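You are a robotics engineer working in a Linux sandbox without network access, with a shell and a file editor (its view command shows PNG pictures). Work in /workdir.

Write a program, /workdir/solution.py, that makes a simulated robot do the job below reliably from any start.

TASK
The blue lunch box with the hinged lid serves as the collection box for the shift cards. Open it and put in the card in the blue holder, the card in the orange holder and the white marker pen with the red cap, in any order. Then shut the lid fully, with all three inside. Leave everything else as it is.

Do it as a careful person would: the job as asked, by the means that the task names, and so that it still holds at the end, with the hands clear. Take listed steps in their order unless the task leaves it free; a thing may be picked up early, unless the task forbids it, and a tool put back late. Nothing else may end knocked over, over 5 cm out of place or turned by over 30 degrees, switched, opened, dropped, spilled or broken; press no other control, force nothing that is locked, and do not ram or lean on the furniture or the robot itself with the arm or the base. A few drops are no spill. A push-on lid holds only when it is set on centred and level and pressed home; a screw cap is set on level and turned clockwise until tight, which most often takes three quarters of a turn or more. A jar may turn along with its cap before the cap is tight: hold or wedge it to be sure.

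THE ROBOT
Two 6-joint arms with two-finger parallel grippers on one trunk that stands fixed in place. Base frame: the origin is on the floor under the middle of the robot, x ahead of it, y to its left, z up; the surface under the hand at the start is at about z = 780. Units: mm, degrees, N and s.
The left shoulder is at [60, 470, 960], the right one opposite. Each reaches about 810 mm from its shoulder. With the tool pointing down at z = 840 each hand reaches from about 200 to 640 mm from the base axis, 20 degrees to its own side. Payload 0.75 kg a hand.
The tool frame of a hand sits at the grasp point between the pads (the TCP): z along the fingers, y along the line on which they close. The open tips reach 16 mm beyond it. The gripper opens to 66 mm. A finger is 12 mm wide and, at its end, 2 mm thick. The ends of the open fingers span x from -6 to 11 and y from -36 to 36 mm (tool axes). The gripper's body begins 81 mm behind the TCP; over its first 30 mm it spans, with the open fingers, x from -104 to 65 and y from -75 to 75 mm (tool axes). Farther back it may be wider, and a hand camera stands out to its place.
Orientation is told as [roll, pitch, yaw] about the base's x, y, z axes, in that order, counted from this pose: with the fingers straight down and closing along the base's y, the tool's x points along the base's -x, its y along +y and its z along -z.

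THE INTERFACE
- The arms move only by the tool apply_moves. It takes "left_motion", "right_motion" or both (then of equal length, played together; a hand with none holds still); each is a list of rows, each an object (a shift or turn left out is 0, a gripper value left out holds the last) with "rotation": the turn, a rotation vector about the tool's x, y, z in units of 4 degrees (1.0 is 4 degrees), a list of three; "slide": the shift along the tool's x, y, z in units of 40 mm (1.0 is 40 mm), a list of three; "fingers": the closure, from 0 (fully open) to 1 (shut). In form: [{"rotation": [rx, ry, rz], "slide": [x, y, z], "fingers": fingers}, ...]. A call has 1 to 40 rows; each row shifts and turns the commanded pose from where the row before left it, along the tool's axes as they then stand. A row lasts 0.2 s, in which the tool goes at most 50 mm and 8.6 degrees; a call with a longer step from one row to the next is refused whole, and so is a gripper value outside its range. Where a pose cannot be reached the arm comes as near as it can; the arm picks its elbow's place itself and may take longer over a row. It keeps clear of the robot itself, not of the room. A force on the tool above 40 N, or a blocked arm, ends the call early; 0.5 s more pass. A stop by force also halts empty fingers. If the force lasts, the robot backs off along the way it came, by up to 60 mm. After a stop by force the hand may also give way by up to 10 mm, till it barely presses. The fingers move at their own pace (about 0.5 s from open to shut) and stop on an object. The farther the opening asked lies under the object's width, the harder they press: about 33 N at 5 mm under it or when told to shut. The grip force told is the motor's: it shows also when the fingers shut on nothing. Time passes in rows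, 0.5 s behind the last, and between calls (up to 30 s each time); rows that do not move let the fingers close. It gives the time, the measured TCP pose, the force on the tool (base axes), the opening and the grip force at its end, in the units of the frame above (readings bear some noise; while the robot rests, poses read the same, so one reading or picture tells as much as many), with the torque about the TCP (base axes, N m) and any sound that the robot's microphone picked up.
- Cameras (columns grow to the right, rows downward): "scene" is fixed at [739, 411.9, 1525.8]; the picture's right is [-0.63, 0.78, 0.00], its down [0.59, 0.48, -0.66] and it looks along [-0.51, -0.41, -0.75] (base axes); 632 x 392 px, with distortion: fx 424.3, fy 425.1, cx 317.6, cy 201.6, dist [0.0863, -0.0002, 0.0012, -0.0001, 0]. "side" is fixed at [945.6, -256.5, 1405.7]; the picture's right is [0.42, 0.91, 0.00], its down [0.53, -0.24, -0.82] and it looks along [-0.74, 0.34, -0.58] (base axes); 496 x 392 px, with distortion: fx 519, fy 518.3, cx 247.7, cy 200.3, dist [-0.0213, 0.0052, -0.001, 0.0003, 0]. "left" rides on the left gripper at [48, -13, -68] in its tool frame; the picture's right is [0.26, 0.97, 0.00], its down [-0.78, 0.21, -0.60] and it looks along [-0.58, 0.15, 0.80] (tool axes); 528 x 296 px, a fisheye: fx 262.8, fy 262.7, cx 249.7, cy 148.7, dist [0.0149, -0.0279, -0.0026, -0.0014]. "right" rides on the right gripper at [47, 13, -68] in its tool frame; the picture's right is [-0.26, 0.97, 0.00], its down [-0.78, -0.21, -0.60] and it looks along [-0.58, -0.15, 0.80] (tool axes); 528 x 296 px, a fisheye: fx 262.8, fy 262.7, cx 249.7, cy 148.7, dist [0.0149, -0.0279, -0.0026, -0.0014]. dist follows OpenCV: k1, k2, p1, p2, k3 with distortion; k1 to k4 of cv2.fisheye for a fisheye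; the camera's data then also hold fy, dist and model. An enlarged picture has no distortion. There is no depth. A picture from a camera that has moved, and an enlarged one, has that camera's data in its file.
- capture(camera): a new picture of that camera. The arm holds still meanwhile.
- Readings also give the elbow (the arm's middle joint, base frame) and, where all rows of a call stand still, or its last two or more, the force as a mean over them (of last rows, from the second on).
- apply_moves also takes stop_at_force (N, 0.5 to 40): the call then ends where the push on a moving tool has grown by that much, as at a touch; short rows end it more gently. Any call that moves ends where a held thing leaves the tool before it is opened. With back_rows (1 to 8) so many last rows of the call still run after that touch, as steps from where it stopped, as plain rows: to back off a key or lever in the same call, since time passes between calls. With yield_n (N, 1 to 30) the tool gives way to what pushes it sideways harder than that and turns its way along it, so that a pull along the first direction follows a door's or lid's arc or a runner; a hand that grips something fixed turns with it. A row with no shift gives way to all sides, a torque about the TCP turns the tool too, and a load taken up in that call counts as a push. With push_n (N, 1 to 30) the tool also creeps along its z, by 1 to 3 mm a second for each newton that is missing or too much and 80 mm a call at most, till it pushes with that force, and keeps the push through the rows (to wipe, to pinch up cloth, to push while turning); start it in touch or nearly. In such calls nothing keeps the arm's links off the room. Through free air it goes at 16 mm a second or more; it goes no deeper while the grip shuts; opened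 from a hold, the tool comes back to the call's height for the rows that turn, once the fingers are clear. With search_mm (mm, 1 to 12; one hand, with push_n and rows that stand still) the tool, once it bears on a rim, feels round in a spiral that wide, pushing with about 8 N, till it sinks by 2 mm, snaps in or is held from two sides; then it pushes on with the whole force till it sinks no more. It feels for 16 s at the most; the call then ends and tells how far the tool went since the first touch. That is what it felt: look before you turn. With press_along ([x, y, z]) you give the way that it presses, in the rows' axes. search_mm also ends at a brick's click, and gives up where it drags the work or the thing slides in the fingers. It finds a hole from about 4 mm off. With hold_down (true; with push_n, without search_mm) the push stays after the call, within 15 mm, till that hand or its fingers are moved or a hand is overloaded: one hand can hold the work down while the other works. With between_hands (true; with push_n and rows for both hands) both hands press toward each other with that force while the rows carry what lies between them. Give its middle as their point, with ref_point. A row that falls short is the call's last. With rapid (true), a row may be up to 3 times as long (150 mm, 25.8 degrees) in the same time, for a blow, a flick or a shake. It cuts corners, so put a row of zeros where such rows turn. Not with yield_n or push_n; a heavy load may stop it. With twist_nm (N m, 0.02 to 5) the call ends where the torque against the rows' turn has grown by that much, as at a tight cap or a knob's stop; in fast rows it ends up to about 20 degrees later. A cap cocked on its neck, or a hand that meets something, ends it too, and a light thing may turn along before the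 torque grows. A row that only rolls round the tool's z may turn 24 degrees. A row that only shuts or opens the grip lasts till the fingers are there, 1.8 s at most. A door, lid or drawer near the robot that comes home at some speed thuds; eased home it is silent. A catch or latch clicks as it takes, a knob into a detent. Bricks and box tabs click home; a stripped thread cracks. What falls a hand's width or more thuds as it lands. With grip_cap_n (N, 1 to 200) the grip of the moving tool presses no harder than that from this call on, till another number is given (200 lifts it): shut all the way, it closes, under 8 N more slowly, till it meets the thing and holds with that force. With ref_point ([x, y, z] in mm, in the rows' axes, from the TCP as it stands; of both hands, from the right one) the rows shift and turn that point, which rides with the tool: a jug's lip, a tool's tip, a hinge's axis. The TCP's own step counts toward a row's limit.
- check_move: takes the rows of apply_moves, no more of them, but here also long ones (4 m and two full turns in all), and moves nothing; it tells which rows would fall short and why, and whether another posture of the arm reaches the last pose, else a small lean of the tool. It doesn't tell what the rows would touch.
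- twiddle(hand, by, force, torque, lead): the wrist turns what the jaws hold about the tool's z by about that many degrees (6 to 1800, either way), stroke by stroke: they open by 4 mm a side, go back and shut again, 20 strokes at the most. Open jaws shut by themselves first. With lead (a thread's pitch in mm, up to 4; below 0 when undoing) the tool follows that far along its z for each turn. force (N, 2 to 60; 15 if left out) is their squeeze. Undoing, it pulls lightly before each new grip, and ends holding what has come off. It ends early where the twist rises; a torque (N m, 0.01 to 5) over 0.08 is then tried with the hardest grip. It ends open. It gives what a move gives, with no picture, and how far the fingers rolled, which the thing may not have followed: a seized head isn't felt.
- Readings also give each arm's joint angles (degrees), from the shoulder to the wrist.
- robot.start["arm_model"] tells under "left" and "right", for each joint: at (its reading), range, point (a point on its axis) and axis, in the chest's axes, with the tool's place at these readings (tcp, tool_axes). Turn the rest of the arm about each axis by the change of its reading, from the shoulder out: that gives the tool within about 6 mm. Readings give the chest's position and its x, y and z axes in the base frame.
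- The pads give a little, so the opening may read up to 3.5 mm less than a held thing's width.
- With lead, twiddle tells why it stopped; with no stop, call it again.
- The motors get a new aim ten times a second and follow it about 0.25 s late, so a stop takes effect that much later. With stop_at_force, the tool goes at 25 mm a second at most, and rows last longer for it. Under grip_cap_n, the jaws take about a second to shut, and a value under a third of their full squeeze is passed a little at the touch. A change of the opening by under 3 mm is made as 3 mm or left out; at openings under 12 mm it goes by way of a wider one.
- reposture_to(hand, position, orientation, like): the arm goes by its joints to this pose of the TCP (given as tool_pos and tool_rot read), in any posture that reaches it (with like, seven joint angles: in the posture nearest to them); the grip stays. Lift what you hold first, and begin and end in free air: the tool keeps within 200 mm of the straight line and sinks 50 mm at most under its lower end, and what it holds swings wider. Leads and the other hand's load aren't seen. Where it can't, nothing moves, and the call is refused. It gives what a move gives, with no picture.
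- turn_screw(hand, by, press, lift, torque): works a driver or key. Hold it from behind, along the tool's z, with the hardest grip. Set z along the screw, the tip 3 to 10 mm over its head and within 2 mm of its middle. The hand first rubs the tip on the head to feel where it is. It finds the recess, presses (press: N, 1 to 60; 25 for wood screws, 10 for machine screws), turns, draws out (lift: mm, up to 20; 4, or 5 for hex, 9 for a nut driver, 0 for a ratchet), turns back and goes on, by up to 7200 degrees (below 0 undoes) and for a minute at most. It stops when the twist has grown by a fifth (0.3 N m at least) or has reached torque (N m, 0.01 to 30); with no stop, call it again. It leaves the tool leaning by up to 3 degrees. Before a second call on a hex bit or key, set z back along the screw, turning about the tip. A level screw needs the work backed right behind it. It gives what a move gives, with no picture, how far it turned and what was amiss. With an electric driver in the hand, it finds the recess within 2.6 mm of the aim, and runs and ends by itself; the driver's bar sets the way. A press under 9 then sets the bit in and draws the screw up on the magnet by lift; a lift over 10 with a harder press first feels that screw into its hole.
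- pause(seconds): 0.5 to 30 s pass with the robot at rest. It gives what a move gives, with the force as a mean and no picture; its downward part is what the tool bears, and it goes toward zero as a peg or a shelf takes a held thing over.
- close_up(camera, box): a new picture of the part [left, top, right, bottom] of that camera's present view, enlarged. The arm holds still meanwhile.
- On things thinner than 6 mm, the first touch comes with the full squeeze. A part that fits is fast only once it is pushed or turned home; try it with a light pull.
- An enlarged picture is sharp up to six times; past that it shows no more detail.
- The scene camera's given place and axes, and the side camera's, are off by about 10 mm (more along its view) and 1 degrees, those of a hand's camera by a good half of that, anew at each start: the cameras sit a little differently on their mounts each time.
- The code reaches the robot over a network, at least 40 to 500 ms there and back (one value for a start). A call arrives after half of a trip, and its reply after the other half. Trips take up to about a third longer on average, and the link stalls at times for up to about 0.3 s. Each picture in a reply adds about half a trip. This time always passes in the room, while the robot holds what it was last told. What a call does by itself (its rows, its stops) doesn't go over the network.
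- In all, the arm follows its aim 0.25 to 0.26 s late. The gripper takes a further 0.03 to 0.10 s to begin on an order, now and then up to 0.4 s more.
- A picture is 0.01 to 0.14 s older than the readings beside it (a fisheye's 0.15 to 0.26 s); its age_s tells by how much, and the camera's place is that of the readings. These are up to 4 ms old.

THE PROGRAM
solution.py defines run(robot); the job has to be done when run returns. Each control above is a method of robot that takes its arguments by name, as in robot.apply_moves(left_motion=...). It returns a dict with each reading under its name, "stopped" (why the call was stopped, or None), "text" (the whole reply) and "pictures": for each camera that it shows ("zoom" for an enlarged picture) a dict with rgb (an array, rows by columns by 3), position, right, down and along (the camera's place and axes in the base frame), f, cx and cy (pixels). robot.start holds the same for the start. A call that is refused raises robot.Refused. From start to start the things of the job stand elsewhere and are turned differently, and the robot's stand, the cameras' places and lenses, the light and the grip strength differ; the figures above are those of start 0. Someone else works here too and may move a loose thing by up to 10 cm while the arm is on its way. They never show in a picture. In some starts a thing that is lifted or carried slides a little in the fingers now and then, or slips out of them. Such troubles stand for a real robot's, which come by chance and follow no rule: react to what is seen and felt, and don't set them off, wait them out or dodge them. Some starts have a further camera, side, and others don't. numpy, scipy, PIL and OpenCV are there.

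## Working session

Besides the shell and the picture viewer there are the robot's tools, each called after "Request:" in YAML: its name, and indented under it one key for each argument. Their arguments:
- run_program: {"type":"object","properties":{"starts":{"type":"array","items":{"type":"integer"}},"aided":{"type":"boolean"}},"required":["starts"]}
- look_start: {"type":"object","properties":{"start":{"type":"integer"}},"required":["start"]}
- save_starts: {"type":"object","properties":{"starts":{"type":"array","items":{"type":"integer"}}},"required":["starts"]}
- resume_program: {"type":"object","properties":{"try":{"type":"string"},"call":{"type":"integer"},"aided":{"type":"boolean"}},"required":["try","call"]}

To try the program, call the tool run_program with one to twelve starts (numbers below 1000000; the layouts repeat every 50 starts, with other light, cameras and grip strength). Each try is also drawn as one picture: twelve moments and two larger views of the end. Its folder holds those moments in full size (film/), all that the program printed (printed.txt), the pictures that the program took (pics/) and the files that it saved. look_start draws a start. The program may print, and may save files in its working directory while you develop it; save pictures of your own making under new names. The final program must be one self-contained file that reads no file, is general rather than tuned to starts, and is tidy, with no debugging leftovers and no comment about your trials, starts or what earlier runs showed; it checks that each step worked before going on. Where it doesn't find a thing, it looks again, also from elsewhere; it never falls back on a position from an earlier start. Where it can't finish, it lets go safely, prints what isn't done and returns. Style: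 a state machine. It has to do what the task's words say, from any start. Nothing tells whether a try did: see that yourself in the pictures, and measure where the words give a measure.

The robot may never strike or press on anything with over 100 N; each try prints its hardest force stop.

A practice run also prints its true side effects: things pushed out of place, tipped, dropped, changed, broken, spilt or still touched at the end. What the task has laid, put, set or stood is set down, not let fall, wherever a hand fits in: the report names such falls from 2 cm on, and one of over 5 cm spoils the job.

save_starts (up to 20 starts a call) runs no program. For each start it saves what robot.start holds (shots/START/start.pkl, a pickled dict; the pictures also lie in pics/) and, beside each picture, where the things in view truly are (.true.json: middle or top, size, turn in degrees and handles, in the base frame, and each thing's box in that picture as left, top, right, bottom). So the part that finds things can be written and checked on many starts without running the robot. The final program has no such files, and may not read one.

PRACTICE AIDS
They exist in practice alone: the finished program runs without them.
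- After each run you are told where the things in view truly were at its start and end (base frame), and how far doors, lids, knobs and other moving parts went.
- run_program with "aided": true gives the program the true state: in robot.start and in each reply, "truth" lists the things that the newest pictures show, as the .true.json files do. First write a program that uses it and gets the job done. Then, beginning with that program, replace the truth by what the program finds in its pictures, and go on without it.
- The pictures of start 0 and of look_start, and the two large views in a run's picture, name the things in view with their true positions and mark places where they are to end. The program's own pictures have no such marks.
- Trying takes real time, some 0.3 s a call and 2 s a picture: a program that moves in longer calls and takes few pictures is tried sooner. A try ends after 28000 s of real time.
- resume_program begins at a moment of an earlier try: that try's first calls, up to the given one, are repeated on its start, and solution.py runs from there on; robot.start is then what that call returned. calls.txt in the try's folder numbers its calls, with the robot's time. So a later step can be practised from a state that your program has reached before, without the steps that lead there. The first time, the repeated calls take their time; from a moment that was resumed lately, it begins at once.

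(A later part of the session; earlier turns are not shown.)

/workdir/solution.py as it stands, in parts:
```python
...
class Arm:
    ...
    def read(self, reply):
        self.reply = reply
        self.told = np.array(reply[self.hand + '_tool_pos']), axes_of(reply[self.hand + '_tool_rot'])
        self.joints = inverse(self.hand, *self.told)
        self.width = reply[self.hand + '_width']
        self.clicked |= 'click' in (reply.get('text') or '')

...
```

View /workdir/tmp/chk.png

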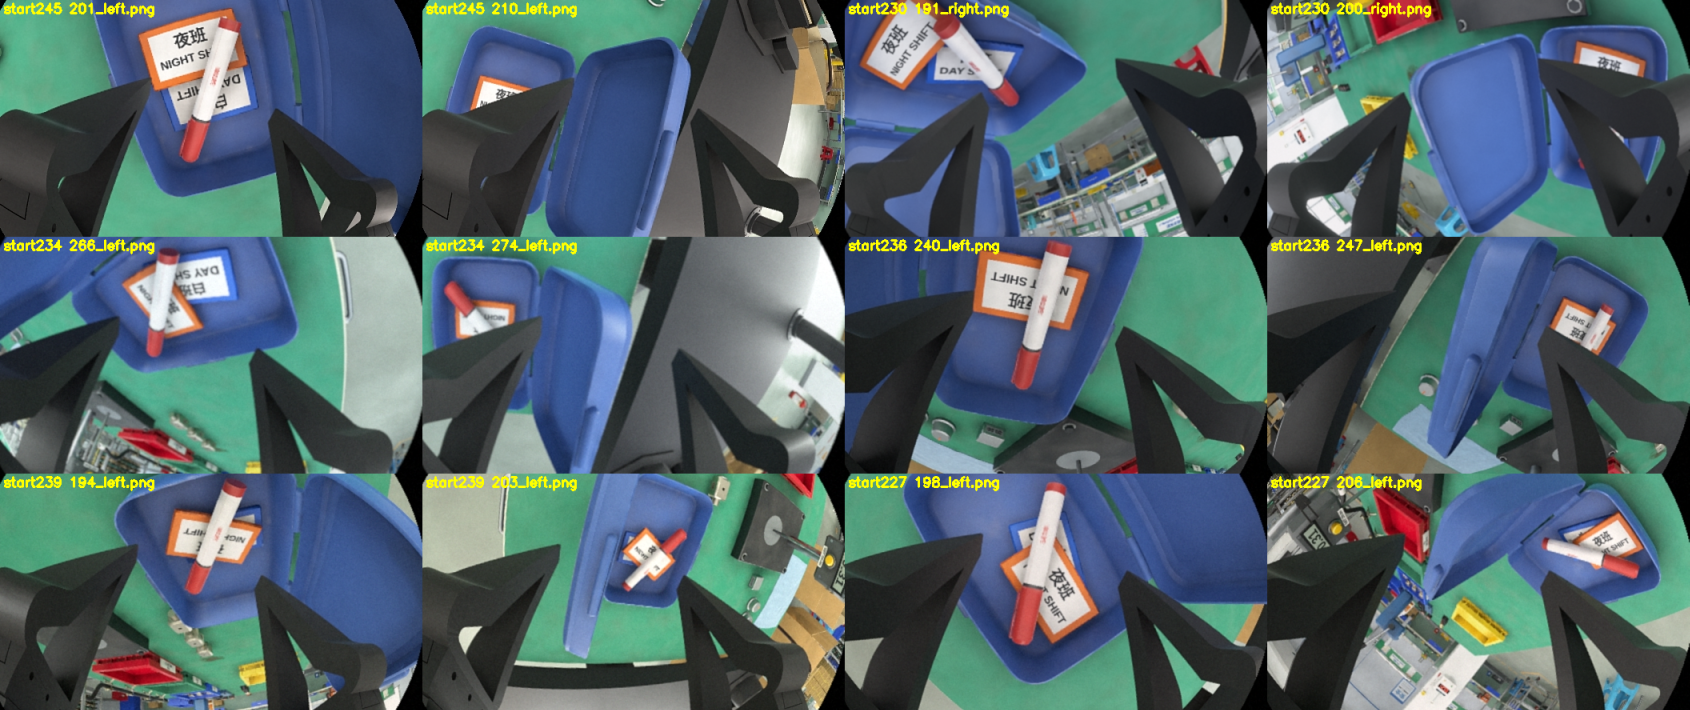

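Request:
run_program:
  starts: [1001,2103,3307,4410,5512,6618,7721,8824,9929,10032,11137,12243]
  aided: false

```text
start 1001: the program ran to its end; ended at 415 s after 147 calls; force stops 0; side effects: none; picture: runs/046_start1001/film.png
truly, at the start (base frame, mm): second lunch box lid middle [389.0, 32.0, 847.0], turned to -0.0 degrees (shut 0.0, open 105.0); shift card holder middle [527.0, 213.0, 783.0], turned 50.0 degrees; shift card holder middle [367.0, -153.0, 783.0], turned -159.0 degrees; marker pen middle [223.0, 29.0, 789.0], turned 89.0 degrees; lunch box middle [392.0, 32.0, 801.0], turned -89.0 degrees; steel hob knob middle [299.0, -292.0, 792.0], turned 176.0 degrees; height gauge set key middle [600.0, -181.0, 977.0], slid to -0.0 (shut 0.0, open 5.0); height gauge plunger middle [600.0, -210.0, 1004.0], slid to -0.0 (shut 0.0, open 60.0); steel hob knob middle [351.0, -291.0, 792.0], turned -180.0 degrees; steel hob knob middle [398.0, -292.0, 792.0], turned -177.0 degrees; 20 mm gauge block middle [465.0, -250.0, 790.0], turned -176.0 degrees; drilled valve casting middle [557.0, -6.0, 792.0], turned -180.0 degrees
truly, at the end (base frame, mm): second lunch box lid middle [399.0, 35.0, 847.0], turned to -0.0 degrees (shut 0.0, open 105.0); shift card holder middle [398.0, 53.0, 787.0], turned -164.0 degrees; shift card holder middle [407.0, 13.0, 793.0], turned -149.0 degrees; marker pen middle [410.0, 55.0, 803.0], turned -57.0 degrees; steel hob knob middle [299.0, -292.0, 792.0], turned 176.0 degrees; steel hob knob middle [351.0, -291.0, 792.0], turned -180.0 degrees; steel hob knob middle [398.0, -292.0, 792.0], turned -177.0 degrees; 20 mm gauge block middle [465.0, -250.0, 790.0], turned -176.0 degrees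; lunch box middle [402.0, 35.0, 801.0], turned -88.0 degrees; cotton rag middle [438.0, -452.0, 781.0], its own corners [[571.0, -363.0, 781.0], [315.0, -359.0, 782.0], [307.0, -531.0, 781.0], [564.0, -536.0, 781.0]], 100% lying open; height gauge plunger middle [600.0, -210.0, 1004.0], slid to -0.0 (shut 0.0, open 60.0); height gauge set key middle [600.0, -181.0, 977.0], slid to -0.0 (shut 0.0, open 5.0)
truly, parts that move: second lunch box lid turns from 0 (shut) to 105 (open) degrees: -0 at the start, -0 to 105 on the way, -0 at the end; height gauge set key slides from 0 (shut) to 5 (open) mm: -0 at the start, -0 to -0 on the way, -0 at the end; height gauge plunger slides from 0 (shut) to 60 (open) mm: -0 at the start, -0 to -0 on the way, -0 at the end; main bench right drawer slides from 0 (shut) to 320 (open) mm: 0 at the start, 0 to 0 on the way, 0 at the end
Done: both cards and the pen are in the shut box.

start 2103: the program ran to its end; ended at 437 s after 149 calls; force stops 0; side effects: none; picture: runs/046_start2103/film.png
truly, at the start (base frame, mm): second lunch box lid middle [490.0, -33.0, 847.0], turned to -0.0 degrees (shut 0.0, open 105.0); shift card holder middle [391.0, 239.0, 783.0], turned -7.0 degrees; shift card holder middle [371.0, -177.0, 783.0], turned -95.0 degrees; marker pen middle [334.0, 74.0, 789.0], turned 46.0 degrees; steel hob knob middle [349.0, -292.0, 792.0], turned 176.0 degrees; steel hob knob middle [401.0, -291.0, 792.0], turned -180.0 degrees; lunch box middle [493.0, -33.0, 801.0], turned -92.0 degrees; steel hob knob middle [448.0, -292.0, 792.0], turned -177.0 degrees; height gauge set key middle [650.0, -181.0, 977.0], slid to -0.0 (shut 0.0, open 5.0); height gauge plunger middle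 [650.0, -210.0, 1004.0], slid to -0.0 (shut 0.0, open 60.0); 20 mm gauge block middle [515.0, -250.0, 790.0], turned -176.0 degrees
truly, at the end (base frame, mm): second lunch box lid middle [497.0, -31.0, 847.0], turned to -0.0 degrees (shut 0.0, open 105.0); shift card holder middle [500.0, -5.0, 787.0], turned -34.0 degrees; lunch box top [500.0, -31.0, 784.0], turned -93.0 degrees; shift card holder middle [500.0, -78.0, 787.0], turned -19.0 degrees; marker pen middle [486.0, -27.0, 799.0], turned 87.0 degrees; steel hob knob middle [349.0, -292.0, 792.0], turned 176.0 degrees; steel hob knob middle [401.0, -291.0, 792.0], turned -180.0 degrees; steel hob knob middle [448.0, -292.0, 792.0], turned -177.0 degrees; 20 mm gauge block middle [515.0, -250.0, 790.0], turned -176.0 degrees
truly, parts that move: second lunch box lid turns from 0 (shut) to 105 (open) degrees: -0 at the start, -0 to 105 on the way, -0 at the end; height gauge set key slides from 0 (shut) to 5 (open) mm: -0 at the start, -0 to -0 on the way, -0 at the end; height gauge plunger slides from 0 (shut) to 60 (open) mm: -0 at the start, -0 to -0 on the way, -0 at the end; main bench right drawer slides from 0 (shut) to 320 (open) mm: 0 at the start, 0 to 0 on the way, 0 at the end
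Done: both cards and the pen are in the shut box.

start 3307: the program ran to its end; ended at 361 s after 144 calls; force stops 0; side effects: none; picture: runs/046_start3307/film.png
truly, at the start (base frame, mm): second lunch box lid middle [392.0, 10.0, 847.0], turned to -0.0 degrees (shut 0.0, open 105.0); shift card holder middle [251.0, 148.0, 783.0], turned -21.0 degrees; shift card holder middle [388.0, -174.0, 783.0], turned -36.0 degrees; marker pen middle [274.0, -65.0, 789.0], turned -70.0 degrees; height gauge plunger middle [600.0, -210.0, 1004.0], slid to -0.0 (shut 0.0, open 60.0); steel hob knob middle [299.0, -292.0, 792.0], turned 176.0 degrees; steel hob knob middle [351.0, -291.0, 792.0], turned -180.0 degrees; height gauge set key middle [600.0, -181.0, 977.0], slid to -0.0 (shut 0.0, open 5.0); lunch box middle [395.0, 10.0, 801.0], turned -90.0 degrees; steel hob knob middle [398.0, -292.0, 792.0], turned -177.0 degrees; 20 mm gauge block middle [465.0, -250.0, 790.0], turned -176.0 degrees; drilled valve casting middle [512.0, -38.0, 792.0], turned 180.0 degrees; cotton rag middle [437.0, -452.0, 781.0], its own corners [[571.0, -364.0, 781.0], [314.0, -359.0, 782.0], [307.0, -531.0, 781.0], [563.0, -536.0, 781.0]], 100% lying open; drilled valve casting middle [587.0, -39.0, 792.0], turned 180.0 degrees
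truly, at the end (base frame, mm): second lunch box lid middle [419.0, 12.0, 847.0], turned to -0.0 degrees (shut 0.0, open 105.0); shift card holder middle [416.0, 32.0, 787.0], turned -2.0 degrees; shift card holder middle [420.0, -14.0, 791.0], turned 13.0 degrees; marker pen middle [399.0, 9.0, 805.0], turned -90.0 degrees; steel hob knob middle [299.0, -292.0, 792.0], turned 176.0 degrees; steel hob knob middle [351.0, -291.0, 792.0], turned -180.0 degrees; steel hob knob middle [398.0, -292.0, 792.0], turned -177.0 degrees; 20 mm gauge block middle [465.0, -250.0, 790.0], turned -176.0 degrees; cotton rag middle [437.0, -452.0, 781.0], its own corners [[571.0, -364.0, 781.0], [314.0, -359.0, 782.0], [307.0, -531.0, 781.0], [563.0, -536.0, 781.0]], 100% lying open; height gauge plunger middle [600.0, -210.0, 1004.0], slid to -0.0 (shut 0.0, open 60.0); lunch box middle [422.0, 12.0, 801.0], turned -92.0 degrees; height gauge set key middle [600.0, -181.0, 977.0], slid to -0.0 (shut 0.0, open 5.0)
truly, parts that move: second lunch box lid turns from 0 (shut) to 105 (open) degrees: -0 at the start, -0 to 105 on the way, -0 at the end; height gauge plunger slides from 0 (shut) to 60 (open) mm: -0 at the start, -0 to -0 on the way, -0 at the end; height gauge set key slides from 0 (shut) to 5 (open) mm: -0 at the start, -0 to -0 on the way, -0 at the end; main bench right drawer slides from 0 (shut) to 320 (open) mm: 0 at the start, 0 to 0 on the way, 0 at the end
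Done: both cards and the pen are in the shut box.

start 4410: the program ran to its end; ended at 387 s after 165 calls; force stops 0; side effects: none; picture: runs/046_start4410/film.png
truly, at the start (base frame, mm): second lunch box lid middle [470.0, 51.0, 847.0], turned to -0.0 degrees (shut 0.0, open 105.0); shift card holder middle [382.0, 229.0, 783.0], turned 37.0 degrees; shift card holder middle [338.0, -152.0, 783.0], turned 31.0 degrees; marker pen middle [300.0, 126.0, 789.0], turned 1.0 degrees; steel hob knob middle [299.0, -242.0, 792.0], turned 176.0 degrees; steel hob knob middle [351.0, -241.0, 792.0], turned -180.0 degrees; lunch box middle [473.0, 51.0, 801.0], turned -87.0 degrees; height gauge plunger middle [600.0, -160.0, 1004.0], slid to -0.0 (shut 0.0, open 60.0); height gauge set key middle [600.0, -131.0, 977.0], slid to -0.0 (shut 0.0, open 5.0); steel hob knob middle [398.0, -242.0, 792.0], turned -177.0 degrees; 20 mm gauge block middle [465.0, -200.0, 790.0], turned -176.0 degrees; drilled valve casting middle [605.0, 12.0, 792.0], turned -180.0 degrees
truly, at the end (base frame, mm): second lunch box lid middle [477.0, 55.0, 847.0], turned to -0.0 degrees (shut 0.0, open 105.0); shift card holder middle [478.0, 99.0, 787.0], turned 19.0 degrees; lunch box top [480.0, 55.0, 784.0], turned -87.0 degrees; shift card holder middle [483.0, 35.0, 790.0], turned 154.0 degrees; marker pen middle [477.0, 61.0, 803.0], turned 94.0 degrees; steel hob knob middle [299.0, -242.0, 792.0], turned 176.0 degrees; steel hob knob middle [351.0, -241.0, 792.0], turned -180.0 degrees; steel hob knob middle [398.0, -242.0, 792.0], turned -177.0 degrees; 20 mm gauge block middle [465.0, -200.0, 790.0], turned -176.0 degrees; cotton rag middle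 [438.0, -402.0, 781.0], its own corners [[571.0, -313.0, 781.0], [315.0, -309.0, 782.0], [307.0, -481.0, 781.0], [564.0, -486.0, 781.0]], 100% lying open
truly, parts that move: second lunch box lid turns from 0 (shut) to 105 (open) degrees: -0 at the start, -0 to 105 on the way, -0 at the end; height gauge plunger slides from 0 (shut) to 60 (open) mm: -0 at the start, -0 to -0 on the way, -0 at the end; height gauge set key slides from 0 (shut) to 5 (open) mm: -0 at the start, -0 to -0 on the way, -0 at the end; main bench right drawer slides from 0 (shut) to 320 (open) mm: 0 at the start, 0 to 0 on the way, 0 at the end
Done: both cards and the pen are in the shut box.

start 5512: the program ran to its end; ended at 468 s after 162 calls; force stops 0; side effects: none; picture: runs/046_start5512/film.png
truly, at the start (base frame, mm): second lunch box lid middle [534.0, 163.0, 847.0], turned to -0.0 degrees (shut 0.0, open 105.0); shift card holder middle [408.0, 307.0, 783.0], turned 73.0 degrees; shift card holder middle [391.0, -103.0, 783.0], turned -111.0 degrees; marker pen middle [364.0, 160.0, 789.0], turned 96.0 degrees; steel hob knob middle [349.0, -242.0, 792.0], turned 176.0 degrees; steel hob knob middle [401.0, -241.0, 792.0], turned -180.0 degrees; steel hob knob middle [448.0, -242.0, 792.0], turned -177.0 degrees; height gauge set key middle [650.0, -131.0, 977.0], slid to -0.0 (shut 0.0, open 5.0); height gauge plunger middle [650.0, -160.0, 1004.0], slid to -0.0 (shut 0.0, open 60.0); lunch box middle [534.0, 166.0, 801.0], turned -3.0 degrees; 20 mm gauge block middle [515.0, -200.0, 790.0], turned -176.0 degrees
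truly, at the end (base frame, mm): second lunch box lid middle [529.0, 177.0, 847.0], turned to -0.0 degrees (shut 0.0, open 105.0); shift card holder middle [509.0, 183.0, 787.0], turned 68.0 degrees; lunch box top [529.0, 179.0, 784.0], turned -7.0 degrees; shift card holder middle [505.0, 187.0, 793.0], turned -82.0 degrees; marker pen middle [505.0, 184.0, 804.0], turned 144.0 degrees; steel hob knob middle [349.0, -242.0, 792.0], turned 176.0 degrees; steel hob knob middle [401.0, -241.0, 792.0], turned -180.0 degrees; steel hob knob middle [448.0, -242.0, 792.0], turned -177.0 degrees
truly, parts that move: second lunch box lid turns from 0 (shut) to 105 (open) degrees: -0 at the start, -0 to 105 on the way, -0 at the end; height gauge set key slides from 0 (shut) to 5 (open) mm: -0 at the start, -0 to -0 on the way, -0 at the end; height gauge plunger slides from 0 (shut) to 60 (open) mm: -0 at the start, -0 to -0 on the way, -0 at the end; main bench right drawer slides from 0 (shut) to 320 (open) mm: 0 at the start, 0 to 0 on the way, 0 at the end
Setback in pick: the blue card is not where it was
Done: both cards and the pen are in the shut box.

start 6618: the program ran to its end; ended at 488 s after 172 calls; force stops 0; side effects: none; picture: runs/046_start6618/film.png
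truly, at the start (base frame, mm): second lunch box lid middle [452.0, 49.0, 847.0], turned to -0.0 degrees (shut 0.0, open 105.0); shift card holder middle [489.0, 262.0, 783.0], turned 17.0 degrees; shift card holder middle [362.0, -168.0, 783.0], turned -18.0 degrees; marker pen middle [320.0, -9.0, 789.0], turned -94.0 degrees; lunch box middle [449.0, 49.0, 801.0], turned 102.0 degrees; steel hob knob middle [399.0, -292.0, 792.0], turned 176.0 degrees; steel hob knob middle [451.0, -291.0, 792.0], turned -180.0 degrees; steel hob knob middle [498.0, -292.0, 792.0], turned -177.0 degrees; drilled valve casting middle [592.0, -38.0, 792.0], turned 180.0 degrees; 20 mm gauge block middle [565.0, -250.0, 790.0], turned -176.0 degrees; height gauge set key middle [700.0, -181.0, 977.0], slid to -0.0 (shut 0.0, open 5.0); height gauge plunger middle [700.0, -210.0, 1004.0], slid to -0.0 (shut 0.0, open 60.0)
truly, at the end (base frame, mm): second lunch box lid middle [443.0, 50.0, 847.0], turned to -0.0 degrees (shut 0.0, open 105.0); shift card holder middle [432.0, 71.0, 787.0], turned 18.0 degrees; shift card holder middle [452.0, 1.0, 787.0], turned -72.0 degrees; marker pen middle [440.0, 71.0, 799.0], turned -44.0 degrees; steel hob knob middle [399.0, -292.0, 792.0], turned 176.0 degrees; steel hob knob middle [451.0, -291.0, 792.0], turned -180.0 degrees; steel hob knob middle [498.0, -292.0, 792.0], turned -177.0 degrees; lunch box middle [441.0, 49.0, 801.0], turned 106.0 degrees
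truly, parts that move: second lunch box lid turns from 0 (shut) to 105 (open) degrees: -0 at the start, -0 to 105 on the way, -0 at the end; height gauge set key slides from 0 (shut) to 5 (open) mm: -0 at the start, -0 to -0 on the way, -0 at the end; height gauge plunger slides from 0 (shut) to 60 (open) mm: -0 at the start, -0 to -0 on the way, -0 at the end; main bench right drawer slides from 0 (shut) to 320 (open) mm: 0 at the start, 0 to 0 on the way, 0 at the end
Done: both cards and the pen are in the shut box.

start 7721: the program ran to its end; ended at 470 s after 180 calls; force stops 0; side effects: none; picture: runs/046_start7721/film.png
truly, at the start (base frame, mm): second lunch box lid middle [510.0, 67.0, 847.0], turned to -0.0 degrees (shut 0.0, open 105.0); shift card holder middle [671.0, 179.0, 783.0], turned -39.0 degrees; shift card holder middle [340.0, -105.0, 783.0], turned 33.0 degrees; marker pen middle [347.0, 138.0, 789.0], turned 129.0 degrees; height gauge set key middle [600.0, -181.0, 977.0], slid to -0.0 (shut 0.0, open 5.0); height gauge plunger middle [600.0, -210.0, 1004.0], slid to -0.0 (shut 0.0, open 60.0); steel hob knob middle [299.0, -292.0, 792.0], turned 176.0 degrees; steel hob knob middle [351.0, -291.0, 792.0], turned -180.0 degrees; steel hob knob middle [398.0, -292.0, 792.0], turned -177.0 degrees; 20 mm gauge block middle [465.0, -250.0, 790.0], turned -176.0 degrees; lunch box middle [513.0, 68.0, 801.0], turned -77.0 degrees
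truly, at the end (base frame, mm): second lunch box lid middle [515.0, 69.0, 847.0], turned to -0.0 degrees (shut 0.0, open 105.0); shift card holder middle [506.0, 91.0, 787.0], turned -167.0 degrees; lunch box top [518.0, 70.0, 784.0], turned -76.0 degrees; shift card holder middle [512.0, 95.0, 793.0], turned 164.0 degrees; marker pen middle [499.0, 90.0, 805.0], turned 104.0 degrees; steel hob knob middle [299.0, -292.0, 792.0], turned 176.0 degrees; steel hob knob middle [351.0, -291.0, 792.0], turned -180.0 degrees; steel hob knob middle [398.0, -292.0, 792.0], turned -177.0 degrees; 20 mm gauge block middle [465.0, -250.0, 790.0], turned -176.0 degrees; cotton rag middle [437.0, -452.0, 781.0], its own corners [[571.0, -364.0, 781.0], [314.0, -359.0, 782.0], [307.0, -531.0, 781.0], [563.0, -536.0, 781.0]], 100% lying open; height gauge plunger middle [600.0, -210.0, 1004.0], slid to -0.0 (shut 0.0, open 60.0); height gauge set key middle [600.0, -181.0, 977.0], slid to -0.0 (shut 0.0, open 5.0)
truly, parts that move: second lunch box lid turns from 0 (shut) to 105 (open) degrees: -0 at the start, -0 to 105 on the way, -0 at the end; height gauge set key slides from 0 (shut) to 5 (open) mm: -0 at the start, -0 to -0 on the way, -0 at the end; height gauge plunger slides from 0 (shut) to 60 (open) mm: -0 at the start, -0 to -0 on the way, -0 at the end; main bench right drawer slides from 0 (shut) to 320 (open) mm: 0 at the start, 0 to 0 on the way, 0 at the end
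Done: both cards and the pen are in the shut box.

start 8824: the program ran to its end; ended at 394 s after 160 calls; force stops 1, the hardest at 40 N; side effects: none; picture: runs/046_start8824/film.png
truly, at the start (base frame, mm): second lunch box lid middle [372.0, -40.0, 847.0], turned to -0.0 degrees (shut 0.0, open 105.0); shift card holder middle [342.0, 141.0, 783.0], turned 101.0 degrees; shift card holder middle [302.0, -253.0, 783.0], turned 134.0 degrees; marker pen middle [266.0, -15.0, 789.0], turned -91.0 degrees; height gauge plunger middle [600.0, -260.0, 1004.0], slid to -0.0 (shut 0.0, open 60.0); lunch box middle [375.0, -40.0, 801.0], turned -90.0 degrees; height gauge set key middle [600.0, -231.0, 977.0], slid to -0.0 (shut 0.0, open 5.0); steel hob knob middle [299.0, -342.0, 792.0], turned 176.0 degrees; steel hob knob middle [351.0, -341.0, 792.0], turned -180.0 degrees; steel hob knob middle [398.0, -342.0, 792.0], turned -177.0 degrees; 20 mm gauge block middle [465.0, -300.0, 790.0], turned -176.0 degrees; drilled valve casting middle [492.0, -88.0, 792.0], turned -180.0 degrees
truly, at the end (base frame, mm): second lunch box lid middle [380.0, -38.0, 847.0], turned to -0.0 degrees (shut 0.0, open 105.0); shift card holder middle [378.0, -16.0, 787.0], turned 166.0 degrees; lunch box top [383.0, -38.0, 784.0], turned -89.0 degrees; shift card holder middle [379.0, -61.0, 791.0], turned -179.0 degrees; marker pen middle [374.0, -42.0, 804.0], turned -90.0 degrees; steel hob knob middle [299.0, -342.0, 792.0], turned 176.0 degrees; steel hob knob middle [351.0, -341.0, 792.0], turned -180.0 degrees; steel hob knob middle [398.0, -342.0, 792.0], turned -177.0 degrees; 20 mm gauge block middle [465.0, -300.0, 790.0], turned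 -176.0 degrees; lunch box middle [383.0, -38.0, 801.0], turned -89.0 degrees; height gauge plunger middle [600.0, -260.0, 1004.0], slid to -0.0 (shut 0.0, open 60.0); height gauge set key middle [600.0, -231.0, 977.0], slid to -0.0 (shut 0.0, open 5.0); cotton rag middle [438.0, -502.0, 781.0], its own corners [[571.0, -413.0, 781.0], [315.0, -409.0, 782.0], [307.0, -581.0, 781.0], [564.0, -586.0, 781.0]], 100% lying open
truly, parts that move: second lunch box lid turns from 0 (shut) to 105 (open) degrees: -0 at the start, -0 to 105 on the way, -0 at the end; height gauge plunger slides from 0 (shut) to 60 (open) mm: -0 at the start, -0 to -0 on the way, -0 at the end; height gauge set key slides from 0 (shut) to 5 (open) mm: -0 at the start, -0 to -0 on the way, -0 at the end; main bench right drawer slides from 0 (shut) to 320 (open) mm: 0 at the start, 0 to 0 on the way, 0 at the end
Setback in pick: the blue card is not where it was
Setback in pick: the right arm stopped: stopped in row 1 (right hand): the force on the tool passed its limit at 40 N (the readings are from after the stop); the commanded pose is now the measured one
Done: both cards and the pen are in the shut box.

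start 9929: the program ran to its end; ended at 601 s after 195 calls; force stops 0; side effects: none; picture: runs/046_start9929/film.png
truly, at the start (base frame, mm): second lunch box lid middle [499.0, 65.0, 847.0], turned to -0.0 degrees (shut 0.0, open 105.0); shift card holder middle [410.0, 261.0, 783.0], turned 158.0 degrees; shift card holder middle [437.0, -162.0, 783.0], turned -138.0 degrees; marker pen middle [303.0, -91.0, 789.0], turned -37.0 degrees; steel hob knob middle [299.0, -292.0, 792.0], turned 176.0 degrees; steel hob knob middle [351.0, -291.0, 792.0], turned -180.0 degrees; height gauge set key middle [600.0, -181.0, 977.0], slid to -0.0 (shut 0.0, open 5.0); height gauge plunger middle [600.0, -210.0, 1004.0], slid to -0.0 (shut 0.0, open 60.0); steel hob knob middle [398.0, -292.0, 792.0], turned -177.0 degrees; 20 mm gauge block middle [465.0, -250.0, 790.0], turned -176.0 degrees; lunch box middle [499.0, 68.0, 801.0], turned -1.0 degrees; drilled valve casting middle [596.0, -38.0, 792.0], turned -180.0 degrees
truly, at the end (base frame, mm): second lunch box lid middle [496.0, 69.0, 847.0], turned to -0.0 degrees (shut 0.0, open 105.0); shift card holder middle [478.0, 82.0, 787.0], turned -96.0 degrees; lunch box top [496.0, 71.0, 784.0], turned -5.0 degrees; shift card holder middle [473.0, 72.0, 793.0], turned 85.0 degrees; marker pen middle [472.0, 48.0, 805.0], turned -7.0 degrees; steel hob knob middle [299.0, -292.0, 792.0], turned 176.0 degrees; steel hob knob middle [351.0, -291.0, 792.0], turned -180.0 degrees; steel hob knob middle [398.0, -292.0, 792.0], turned -177.0 degrees; 20 mm gauge block middle [465.0, -250.0, 790.0], turned -176.0 degrees; cotton rag middle [438.0, -452.0, 781.0], its own corners [[571.0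, -363.0, 781.0], [315.0, -359.0, 782.0], [307.0, -531.0, 781.0], [564.0, -536.0, 781.0]], 100% lying open; height gauge plunger middle [600.0, -210.0, 1004.0], slid to -0.0 (shut 0.0, open 60.0); height gauge set key middle [600.0, -181.0, 977.0], slid to -0.0 (shut 0.0, open 5.0)
truly, parts that move: second lunch box lid turns from 0 (shut) to 105 (open) degrees: -0 at the start, -0 to 105 on the way, -0 at the end; height gauge set key slides from 0 (shut) to 5 (open) mm: -0 at the start, -0 to -0 on the way, -0 at the end; height gauge plunger slides from 0 (shut) to 60 (open) mm: -0 at the start, -0 to -0 on the way, -0 at the end; main bench right drawer slides from 0 (shut) to 320 (open) mm: 0 at the start, 0 to 0 on the way, 0 at the end
Done: both cards and the pen are in the shut box.

start 10032: the program ran to its end; ended at 484 s after 187 calls; force stops 0; side effects: none; picture: runs/046_start10032/film.png
truly, at the start (base frame, mm): second lunch box lid middle [525.0, 70.0, 847.0], turned to -0.0 degrees (shut 0.0, open 105.0); shift card holder middle [541.0, 259.0, 783.0], turned 41.0 degrees; shift card holder middle [406.0, -152.0, 783.0], turned -144.0 degrees; marker pen middle [329.0, 75.0, 789.0], turned 162.0 degrees; steel hob knob middle [349.0, -242.0, 792.0], turned 176.0 degrees; steel hob knob middle [401.0, -241.0, 792.0], turned -180.0 degrees; steel hob knob middle [448.0, -242.0, 792.0], turned -177.0 degrees; lunch box middle [527.0, 71.0, 801.0], turned -65.0 degrees; height gauge plunger middle [650.0, -160.0, 1004.0], slid to -0.0 (shut 0.0, open 60.0); height gauge set key middle [650.0, -131.0, 977.0], slid to -0.0 (shut 0.0, open 5.0); 20 mm gauge block middle [515.0, -200.0, 790.0], turned -176.0 degrees
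truly, at the end (base frame, mm): second lunch box lid middle [527.0, 74.0, 847.0], turned to -0.0 degrees (shut 0.0, open 105.0); shift card holder middle [519.0, 95.0, 787.0], turned 175.0 degrees; lunch box top [530.0, 75.0, 784.0], turned -65.0 degrees; shift card holder middle [520.0, 96.0, 793.0], turned -5.0 degrees; marker pen middle [516.0, 92.0, 805.0], turned 146.0 degrees; steel hob knob middle [349.0, -242.0, 792.0], turned 176.0 degrees; steel hob knob middle [401.0, -241.0, 792.0], turned -180.0 degrees; steel hob knob middle [448.0, -242.0, 792.0], turned -177.0 degrees; 20 mm gauge block middle [515.0, -200.0, 790.0], turned -176.0 degrees; cotton rag middle [488.0, -402.0, 781.0], its own corners [[621.0, -313.0, 781.0], [365.0, -309.0, 782.0], [357.0, -481.0, 781.0], [614.0, -486.0, 781.0]], 100% lying open
truly, parts that move: second lunch box lid turns from 0 (shut) to 105 (open) degrees: -0 at the start, -0 to 105 on the way, -0 at the end; height gauge plunger slides from 0 (shut) to 60 (open) mm: -0 at the start, -0 to -0 on the way, -0 at the end; height gauge set key slides from 0 (shut) to 5 (open) mm: -0 at the start, -0 to -0 on the way, -0 at the end; main bench right drawer slides from 0 (shut) to 320 (open) mm: 0 at the start, 0 to 0 on the way, 0 at the end
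Done: both cards and the pen are in the shut box.

start 11137: the program ran to its end; ended at 371 s after 146 calls; force stops 1, the hardest at 40 N; side effects: none; picture: runs/046_start11137/film.png
truly, at the start (base frame, mm): second lunch box lid middle [453.0, 10.0, 847.0], turned to -0.0 degrees (shut 0.0, open 105.0); shift card holder middle [429.0, 199.0, 783.0], turned -109.0 degrees; shift card holder middle [334.0, -203.0, 783.0], turned -17.0 degrees; marker pen middle [309.0, -37.0, 789.0], turned -108.0 degrees; steel hob knob middle [349.0, -292.0, 792.0], turned 176.0 degrees; steel hob knob middle [401.0, -291.0, 792.0], turned -180.0 degrees; lunch box middle [456.0, 10.0, 801.0], turned -90.0 degrees; steel hob knob middle [448.0, -292.0, 792.0], turned -177.0 degrees; 20 mm gauge block middle [515.0, -250.0, 790.0], turned -176.0 degrees; height gauge set key middle [650.0, -181.0, 977.0], slid to -0.0 (shut 0.0, open 5.0); height gauge plunger middle [650.0, -210.0, 1004.0], slid to -0.0 (shut 0.0, open 60.0); drilled valve casting middle [573.0, -38.0, 792.0], turned -180.0 degrees
truly, at the end (base frame, mm): second lunch box lid middle [462.0, 13.0, 847.0], turned to -0.0 degrees (shut 0.0, open 105.0); shift card holder middle [464.0, 36.0, 787.0], turned 165.0 degrees; lunch box top [465.0, 13.0, 784.0], turned -89.0 degrees; shift card holder middle [465.0, -35.0, 787.0], turned -15.0 degrees; marker pen middle [441.0, 31.0, 799.0], turned -90.0 degrees; steel hob knob middle [349.0, -292.0, 792.0], turned 176.0 degrees; steel hob knob middle [401.0, -291.0, 792.0], turned -180.0 degrees; steel hob knob middle [448.0, -292.0, 792.0], turned -177.0 degrees; 20 mm gauge block middle [515.0, -250.0, 790.0], turned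 -176.0 degrees
truly, parts that move: second lunch box lid turns from 0 (shut) to 105 (open) degrees: -0 at the start, -0 to 105 on the way, -0 at the end; height gauge set key slides from 0 (shut) to 5 (open) mm: -0 at the start, -0 to -0 on the way, -0 at the end; height gauge plunger slides from 0 (shut) to 60 (open) mm: -0 at the start, -0 to -0 on the way, -0 at the end; main bench right drawer slides from 0 (shut) to 320 (open) mm: 0 at the start, 0 to 0 on the way, 0 at the end
Setback in pick: the right arm stopped: stopped in row 1 (right hand): the force on the tool passed its limit at 40 N (the readings are from after the stop); the commanded pose is now the measured one
Done: both cards and the pen are in the shut box.

start 12243: the program ran to its end; ended at 369 s after 141 calls; force stops 0; side effects: none; picture: runs/046_start12243/film.png
truly, at the start (base frame, mm): second lunch box lid middle [386.0, -40.0, 847.0], turned to -0.0 degrees (shut 0.0, open 105.0); shift card holder middle [272.0, 165.0, 783.0], turned -95.0 degrees; shift card holder middle [246.0, -221.0, 783.0], turned 78.0 degrees; marker pen middle [264.0, -81.0, 789.0], turned -108.0 degrees; height gauge set key middle [600.0, -231.0, 977.0], slid to -0.0 (shut 0.0, open 5.0); height gauge plunger middle [600.0, -260.0, 1004.0], slid to -0.0 (shut 0.0, open 60.0); lunch box middle [389.0, -40.0, 801.0], turned -90.0 degrees; steel hob knob middle [299.0, -342.0, 792.0], turned 176.0 degrees; steel hob knob middle [351.0, -341.0, 792.0], turned -180.0 degrees; steel hob knob middle [398.0, -342.0, 792.0], turned -177.0 degrees; 20 mm gauge block middle [465.0, -300.0, 790.0], turned -176.0 degrees; drilled valve casting middle [506.0, -88.0, 792.0], turned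 180.0 degrees; drilled valve casting middle [581.0, -89.0, 792.0], turned 180.0 degrees
truly, at the end (base frame, mm): second lunch box lid middle [398.0, -42.0, 847.0], turned to -0.0 degrees (shut 0.0, open 105.0); shift card holder middle [399.0, 5.0, 787.0], turned -165.0 degrees; lunch box top [401.0, -42.0, 784.0], turned -90.0 degrees; shift card holder middle [402.0, -87.0, 787.0], turned 165.0 degrees; marker pen middle [377.0, -41.0, 799.0], turned -89.0 degrees; steel hob knob middle [299.0, -342.0, 792.0], turned 176.0 degrees; steel hob knob middle [351.0, -341.0, 792.0], turned -180.0 degrees; steel hob knob middle [398.0, -342.0, 792.0], turned -177.0 degrees; 20 mm gauge block middle [465.0, -300.0, 790.0], turned -176.0 degrees; lunch box middle [401.0, -42.0, 801.0], turned -90.0 degrees; height gauge plunger middle [600.0, -260.0, 1004.0], slid to -0.0 (shut 0.0, open 60.0); height gauge set key middle [600.0, -231.0, 977.0], slid to -0.0 (shut 0.0, open 5.0)
truly, parts that move: second lunch box lid turns from 0 (shut) to 105 (open) degrees: -0 at the start, -0 to 105 on the way, -0 at the end; height gauge set key slides from 0 (shut) to 5 (open) mm: -0 at the start, -0 to -0 on the way, -0 at the end; height gauge plunger slides from 0 (shut) to 60 (open) mm: -0 at the start, -0 to -0 on the way, -0 at the end; main bench right drawer slides from 0 (shut) to 320 (open) mm: 0 at the start, 0 to 0 on the way, 0 at the end
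Done: both cards and the pen are in the shut box.
```

```bash
cd /workdir && md5sum solution.py && wc -l solution.py && python3 -c "import ast;ast.parse(open('solution.py').read());print('parses')" && grep -nE "open\(|pickle|truth|imwrite|\.save\(|np\.load" solution.py | head -20; ls -d */ | head -30
```

```text
14f86b4146d860dfc9a5fedba968f505  solution.py
2008 solution.py
parses
dev/
pics/
runs/
shots/
src/
start0/
tmp/
```

```bash
cd /workdir/runs && ls | tail -5; for d in $(ls -d 046*/ 046*/*/ 2>/dev/null); do echo $d; done | head -30
```

```text
046_start5512
046_start6618
046_start7721
046_start8824
046_start9929
046_start1001/
046_start1001/film/
046_start1001/pics/
046_start10032/
046_start10032/film/
046_start10032/pics/
046_start11137/
046_start11137/film/
046_start11137/pics/
046_start12243/
046_start12243/film/
046_start12243/pics/
046_start2103/
046_start2103/film/
046_start2103/pics/
046_start3307/
046_start3307/film/
046_start3307/pics/
046_start4410/
046_start4410/film/
046_start4410/pics/
046_start5512/
046_start5512/film/
046_start5512/pics/
046_start6618/
046_start6618/film/
046_start6618/pics/
046_start7721/
046_start7721/film/
046_start7721/pics/
```

```bash
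cd /workdir/runs && for s in 8824 11137; do echo "=== $s"; ls 046_start$s; cat 046_start$s/printed.txt | cut -c1-200 | head -50; grep -n -i -E "force|stop" 046_start$s/calls.txt | cut -c1-220 | head -30; done
```

```text
=== 8824
calls.txt
film
film.png
pics
printed.txt
solution.py
Setback in pick: the blue card is not where it was
Setback in pick: the right arm stopped: stopped in row 1 (right hand): the force on the tool passed its limit at 40 N (the readings are from after the stop); the commanded pose is now the measured one
Done: both cards and the pen are in the shut box.
=== 11137
calls.txt
film
film.png
pics
printed.txt
solution.py
Setback in pick: the right arm stopped: stopped in row 1 (right hand): the force on the tool passed its limit at 40 N (the readings are from after the stop); the commanded pose is now the measured one
Done: both cards and the pen are in the shut box.
```

```bash
cd /workdir/runs && for s in 8824 11137; do echo "=== $s"; wc -l 046_start$s/calls.txt; head -5 046_start$s/calls.txt | cut -c1-250; done; grep -n "def pick" -A70 ../solution.py | head -170
```

```text
=== 8824
160 046_start8824/calls.txt
1 1.0 s reposture_to
2 7.7 s apply_moves
3 8.5 s reposture_to
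4 15.1 s apply_moves
5 15.2 s capture
=== 11137
146 046_start11137/calls.txt
1 1.1 s reposture_to
2 7.3 s apply_moves
3 8.2 s reposture_to
4 14.4 s apply_moves
5 14.7 s capture
827:def pick_costs(scene, hand, name, view):
828-    """The cost of taking a loose thing, by flip and grip; a close view also favours its hand's present turn."""
829-    places, grips = flips(scene.loose[name]), HANDLING[name].grips
830-    _, axes = grip_poses(name, places, grips)
831-    costs = bench_costs(hand, name, places, grips, scene.blocks(hand))
832-    for direction in scene.failed_grips[name]:
833-        costs += 0.5 * (norm(axes[..., 2] - direction) < 0.2)
834-    if view is not None:
835-        change = norm(to_rotvec((axes @ view.tool_axes.T).reshape(-1, 3, 3))).reshape(costs.shape)
836-        costs += landing_costs(name, places, grips, view) + np.minimum(change / 50, 0.5)
837-    return costs
838-
839-
840-def swing_cost(first, second):
841-    """The cost of a long way between two sets of joint angles."""
842-    return np.maximum(np.abs(first - second).sum(-1) - 120, 0) / 450
843-
844-
845-def plan_fetch(loading, name, hands=HANDS, view=None):
846-    """The best way to take a loose thing straight into the open box."""
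847-    plans, grips, places = [Fetch(HOPELESS, name, *[None] * 5)], HANDLING[name].grips, flips(loading.loose[name])
848-    for hand in hands:
849-        picks = pick_costs(loading, hand, name, view)
850-        usable = np.argsort(picks.min(0))[:25]
851-        if picks.min() < HOPELESS:
852-            spots, levels, costs = box_costs(loading, hand, name, grips[usable])
853-            first, second = (inverse(hand, *grip_poses(name, where, grips[usable])) for where in (places, spots))
854-            costs = picks[:, None, usable] + costs + swing_cost(first[:, None], second)
855-            flip, spot, grip = argmin(costs)
856-            plans.append(Fetch(costs.min(), name, hand, places[flip], grips[usable[grip]], spots[spot], True))
857-    return cheapest(plans)
858-
859-
860-def onward_costs(loading, name, places):
861-    """The cost of taking a thing from each of these places into the open box."""
862-    grips = HANDLING[name].grips
863-    grips = grips[~grips[:, 1:].any(1)]
864-    both = np.vstack([places, places + [0, 0, 180]])
865-    costs = [bench_costs(hand, name, both, grips, loading.blocks(hand)) + box_costs(loading, hand, name, grips)[2].min(0)
866-             for hand in HANDS]
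867-    return np.min(costs, axis=(0, 2)).reshape(2, -1).min(0)
868-
869-
870-def plan_relay(scene, loading, name, hands=HANDS, view=None):
871-    """The best way to move a loose thing to a spot from which it can go into the box."""
872-    plans, grips, places = [Fetch(HOPELESS, name, *[None] * 5)], HANDLING[name].grips, flips(scene.loose[name])
873-    spots = free_spots(scene, loading, name)
874-    if len(spots):
875-        onward = onward_costs(loading, name, spots) + norm(spots[:, :2] - places[0, :2]) / 2000 + 0.5 * scene.fall_cost(spots)
876-        best = np.argsort(onward)[:400]
877-        spots, onward = spots[best], onward[best]
878-        for hand in hands:
879-            picks = pick_costs(scene, hand, name, view)
880-            usable = np.argsort(picks.min(0))[:12]
881-            first, second = (inverse(hand, *grip_poses(name, where, grips[usable])) for where in (places, spots))
882-            costs = bench_costs(hand, name, spots, grips[usable], scene.blocks(hand)) + onward[:, None]
883-            costs = picks[:, None, usable] + costs + swing_cost(first[:, None], second)
884-            flip, spot, grip = argmin(costs)
885-            plans.append(Fetch(costs.min(), name, hand, places[flip], grips[usable[grip]], spots[spot], False))
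886-    return cheapest(plans)
887-
888-
889-def plan_transport(scene, arm, positions, axes, costs):
890-    """A level way over bare bench to one of these poses: its cost, the number of that pose, and the way's poses."""
891-    start = arm.position * [1, 1, 0] + positions * Z
892-    asides = np.vstack([np.zeros(3)] + [turn(2, np.arange(0, 360, 45)) @ X * length for length in (60, 130, 210)])
893-    start, via, end = np.broadcast_arrays(start[:, None], (start + positions)[:, None] / 2 + asides, positions[:, None])
894-    tracks = np.concatenate([np.linspace(start, via, 9, axis=2), np.linspace(via, end, 9, axis=2)[:, :, 1:]], axis=2)
895-    spins = to_rotvec(axes @ arm.axes.T)[:, 2:]
896-    spins = np.hstack([spins, spins - np.copysign(360, spins)])
897-    turns = turn(2, spins[..., None] * np.linspace(-1, 0, 17)) @ axes[:, None, None]
--
1825:    def pick(self):
1826-        """Measures a thing from close by, twice, and takes it up."""
1827-        scene, name = self.scene, self.plan.name
1828-        arm, handling = self.arms[self.plan.hand], HANDLING[name]
1829-        for heights in ((90, 120), (45, 60)):
1830-            position, axes = grip_pose(name, self.plan.place, 0, self.plan.grip)
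1831-            view = self.sight_item(arm, name, position, axes, heights)
1832-            loading = scene.loading(self.berth)
1833-            if self.plan.into_box:
1834-                plan = plan_fetch(loading, name, [arm.hand], view)
1835-            else:
1836-                plan = plan_relay(scene, loading, name, [arm.hand], view)
1837-            if plan.cost >= HOPELESS:
1838-                raise Setback(f'the {name} is out of reach')
1839-            self.plan = plan
1840-        position, axes = grip_pose(name, self.plan.place, 0, self.plan.grip)
1841-        scene.failed_grips[name].append(axes[:, 2])
1842-        arm.grip(handling.opening)
1843-        arm.line(position + 40 * Z, axes)
1844-        arm.settle(position + (SIZE[name][2] + 10) * Z, axes)
1845-        early = abs(axes[2, 1]) * (handling.opening - SIZE[name][1]) / 2
1846-        arm.touch_down(position + early * Z, axes, 2 * early + handling.press)
1847-        arm.load, self.carry_tries = (item_points(name, scene.loose.pop(name))[0] - position) @ axes, 0
1848-        arm.grip(0)
1849-        self.check_grip(arm)
1850-        arm.line(position + CARRY_HEIGHT * Z, axes, step=8, touching=True)
1851-        self.check_grip(arm)
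1852-        scene.failed_grips[name].clear()
1853-        return self.stow if self.plan.into_box else self.set_down
1854-
1855-    def holds(self, arm):
1856-        return arm.load is not None and abs(arm.width - SIZE[self.plan.name][1] + 1) < 5
1857-
1858-    def check_grip(self, arm):
1859-        if not self.holds(arm):
1860-            raise Setback(f'the {self.plan.name} is not in the fingers')
1861-
1862-    def carry(self, arm, positions, axes, costs=0):
1863-        """Carries the held thing, low and level if possible, to the best of these poses; returns its number."""
1864-        cost, goal, track, turns = plan_transport(self.scene, arm, positions, axes, costs)
1865-        if cost < np.min(costs) + FEASIBLE:
1866-            arm.line(track[::2], turns[::2], step=28)
1867-        else:
1868-            goal = np.argmin(costs)
1869-            self.go(arm, positions[goal], axes[goal])
1870-        self.check_grip(arm)
1871-        return goal
1872-
1873-    def lay(self, arm, place, level):
1874-        """Brings the held thing over a place, lowers it onto what lies at that level, lets go and rises again."""
1875-        name = self.plan.name
1876-        position, axes = grip_pose(name, place, level, self.plan.grip)
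1877-        above = position * [1, 1, 0] + arm.position * Z
1878-        arm.line([above, above, position + 2 * Z], axes, step=(22, 22, 7), touching=True)
1879-        self.check_grip(arm)
1880-        if arm.position[2] > position[2] + 15:
1881-            raise Setback(f'the {name} came down on something')
1882-        arm.grip(min(HANDLING[name].opening, SIZE[name][1] + 14))
1883-        arm.load = None
1884-        arm.line(position + 70 * Z, axes, touching=True)
1885-        arm.grip(OPEN_WIDTH)
1886-
1887-    def put_back(self):
1888-        """Turns the plan into one that lays the held thing where it was taken from."""
1889-        self.plan = self.plan._replace(spot=self.plan.place, into_box=False)
1890-        return self.set_down
1891-
1892-    def set_down(self):
1893-        name, arm = self.plan.name, self.arms[self.plan.hand]
1894-        positions, axes = grip_poses(name, self.plan.spot, self.plan.grip, CARRY_HEIGHT)
1895-        self.carry(arm, positions[0], axes[0])
```

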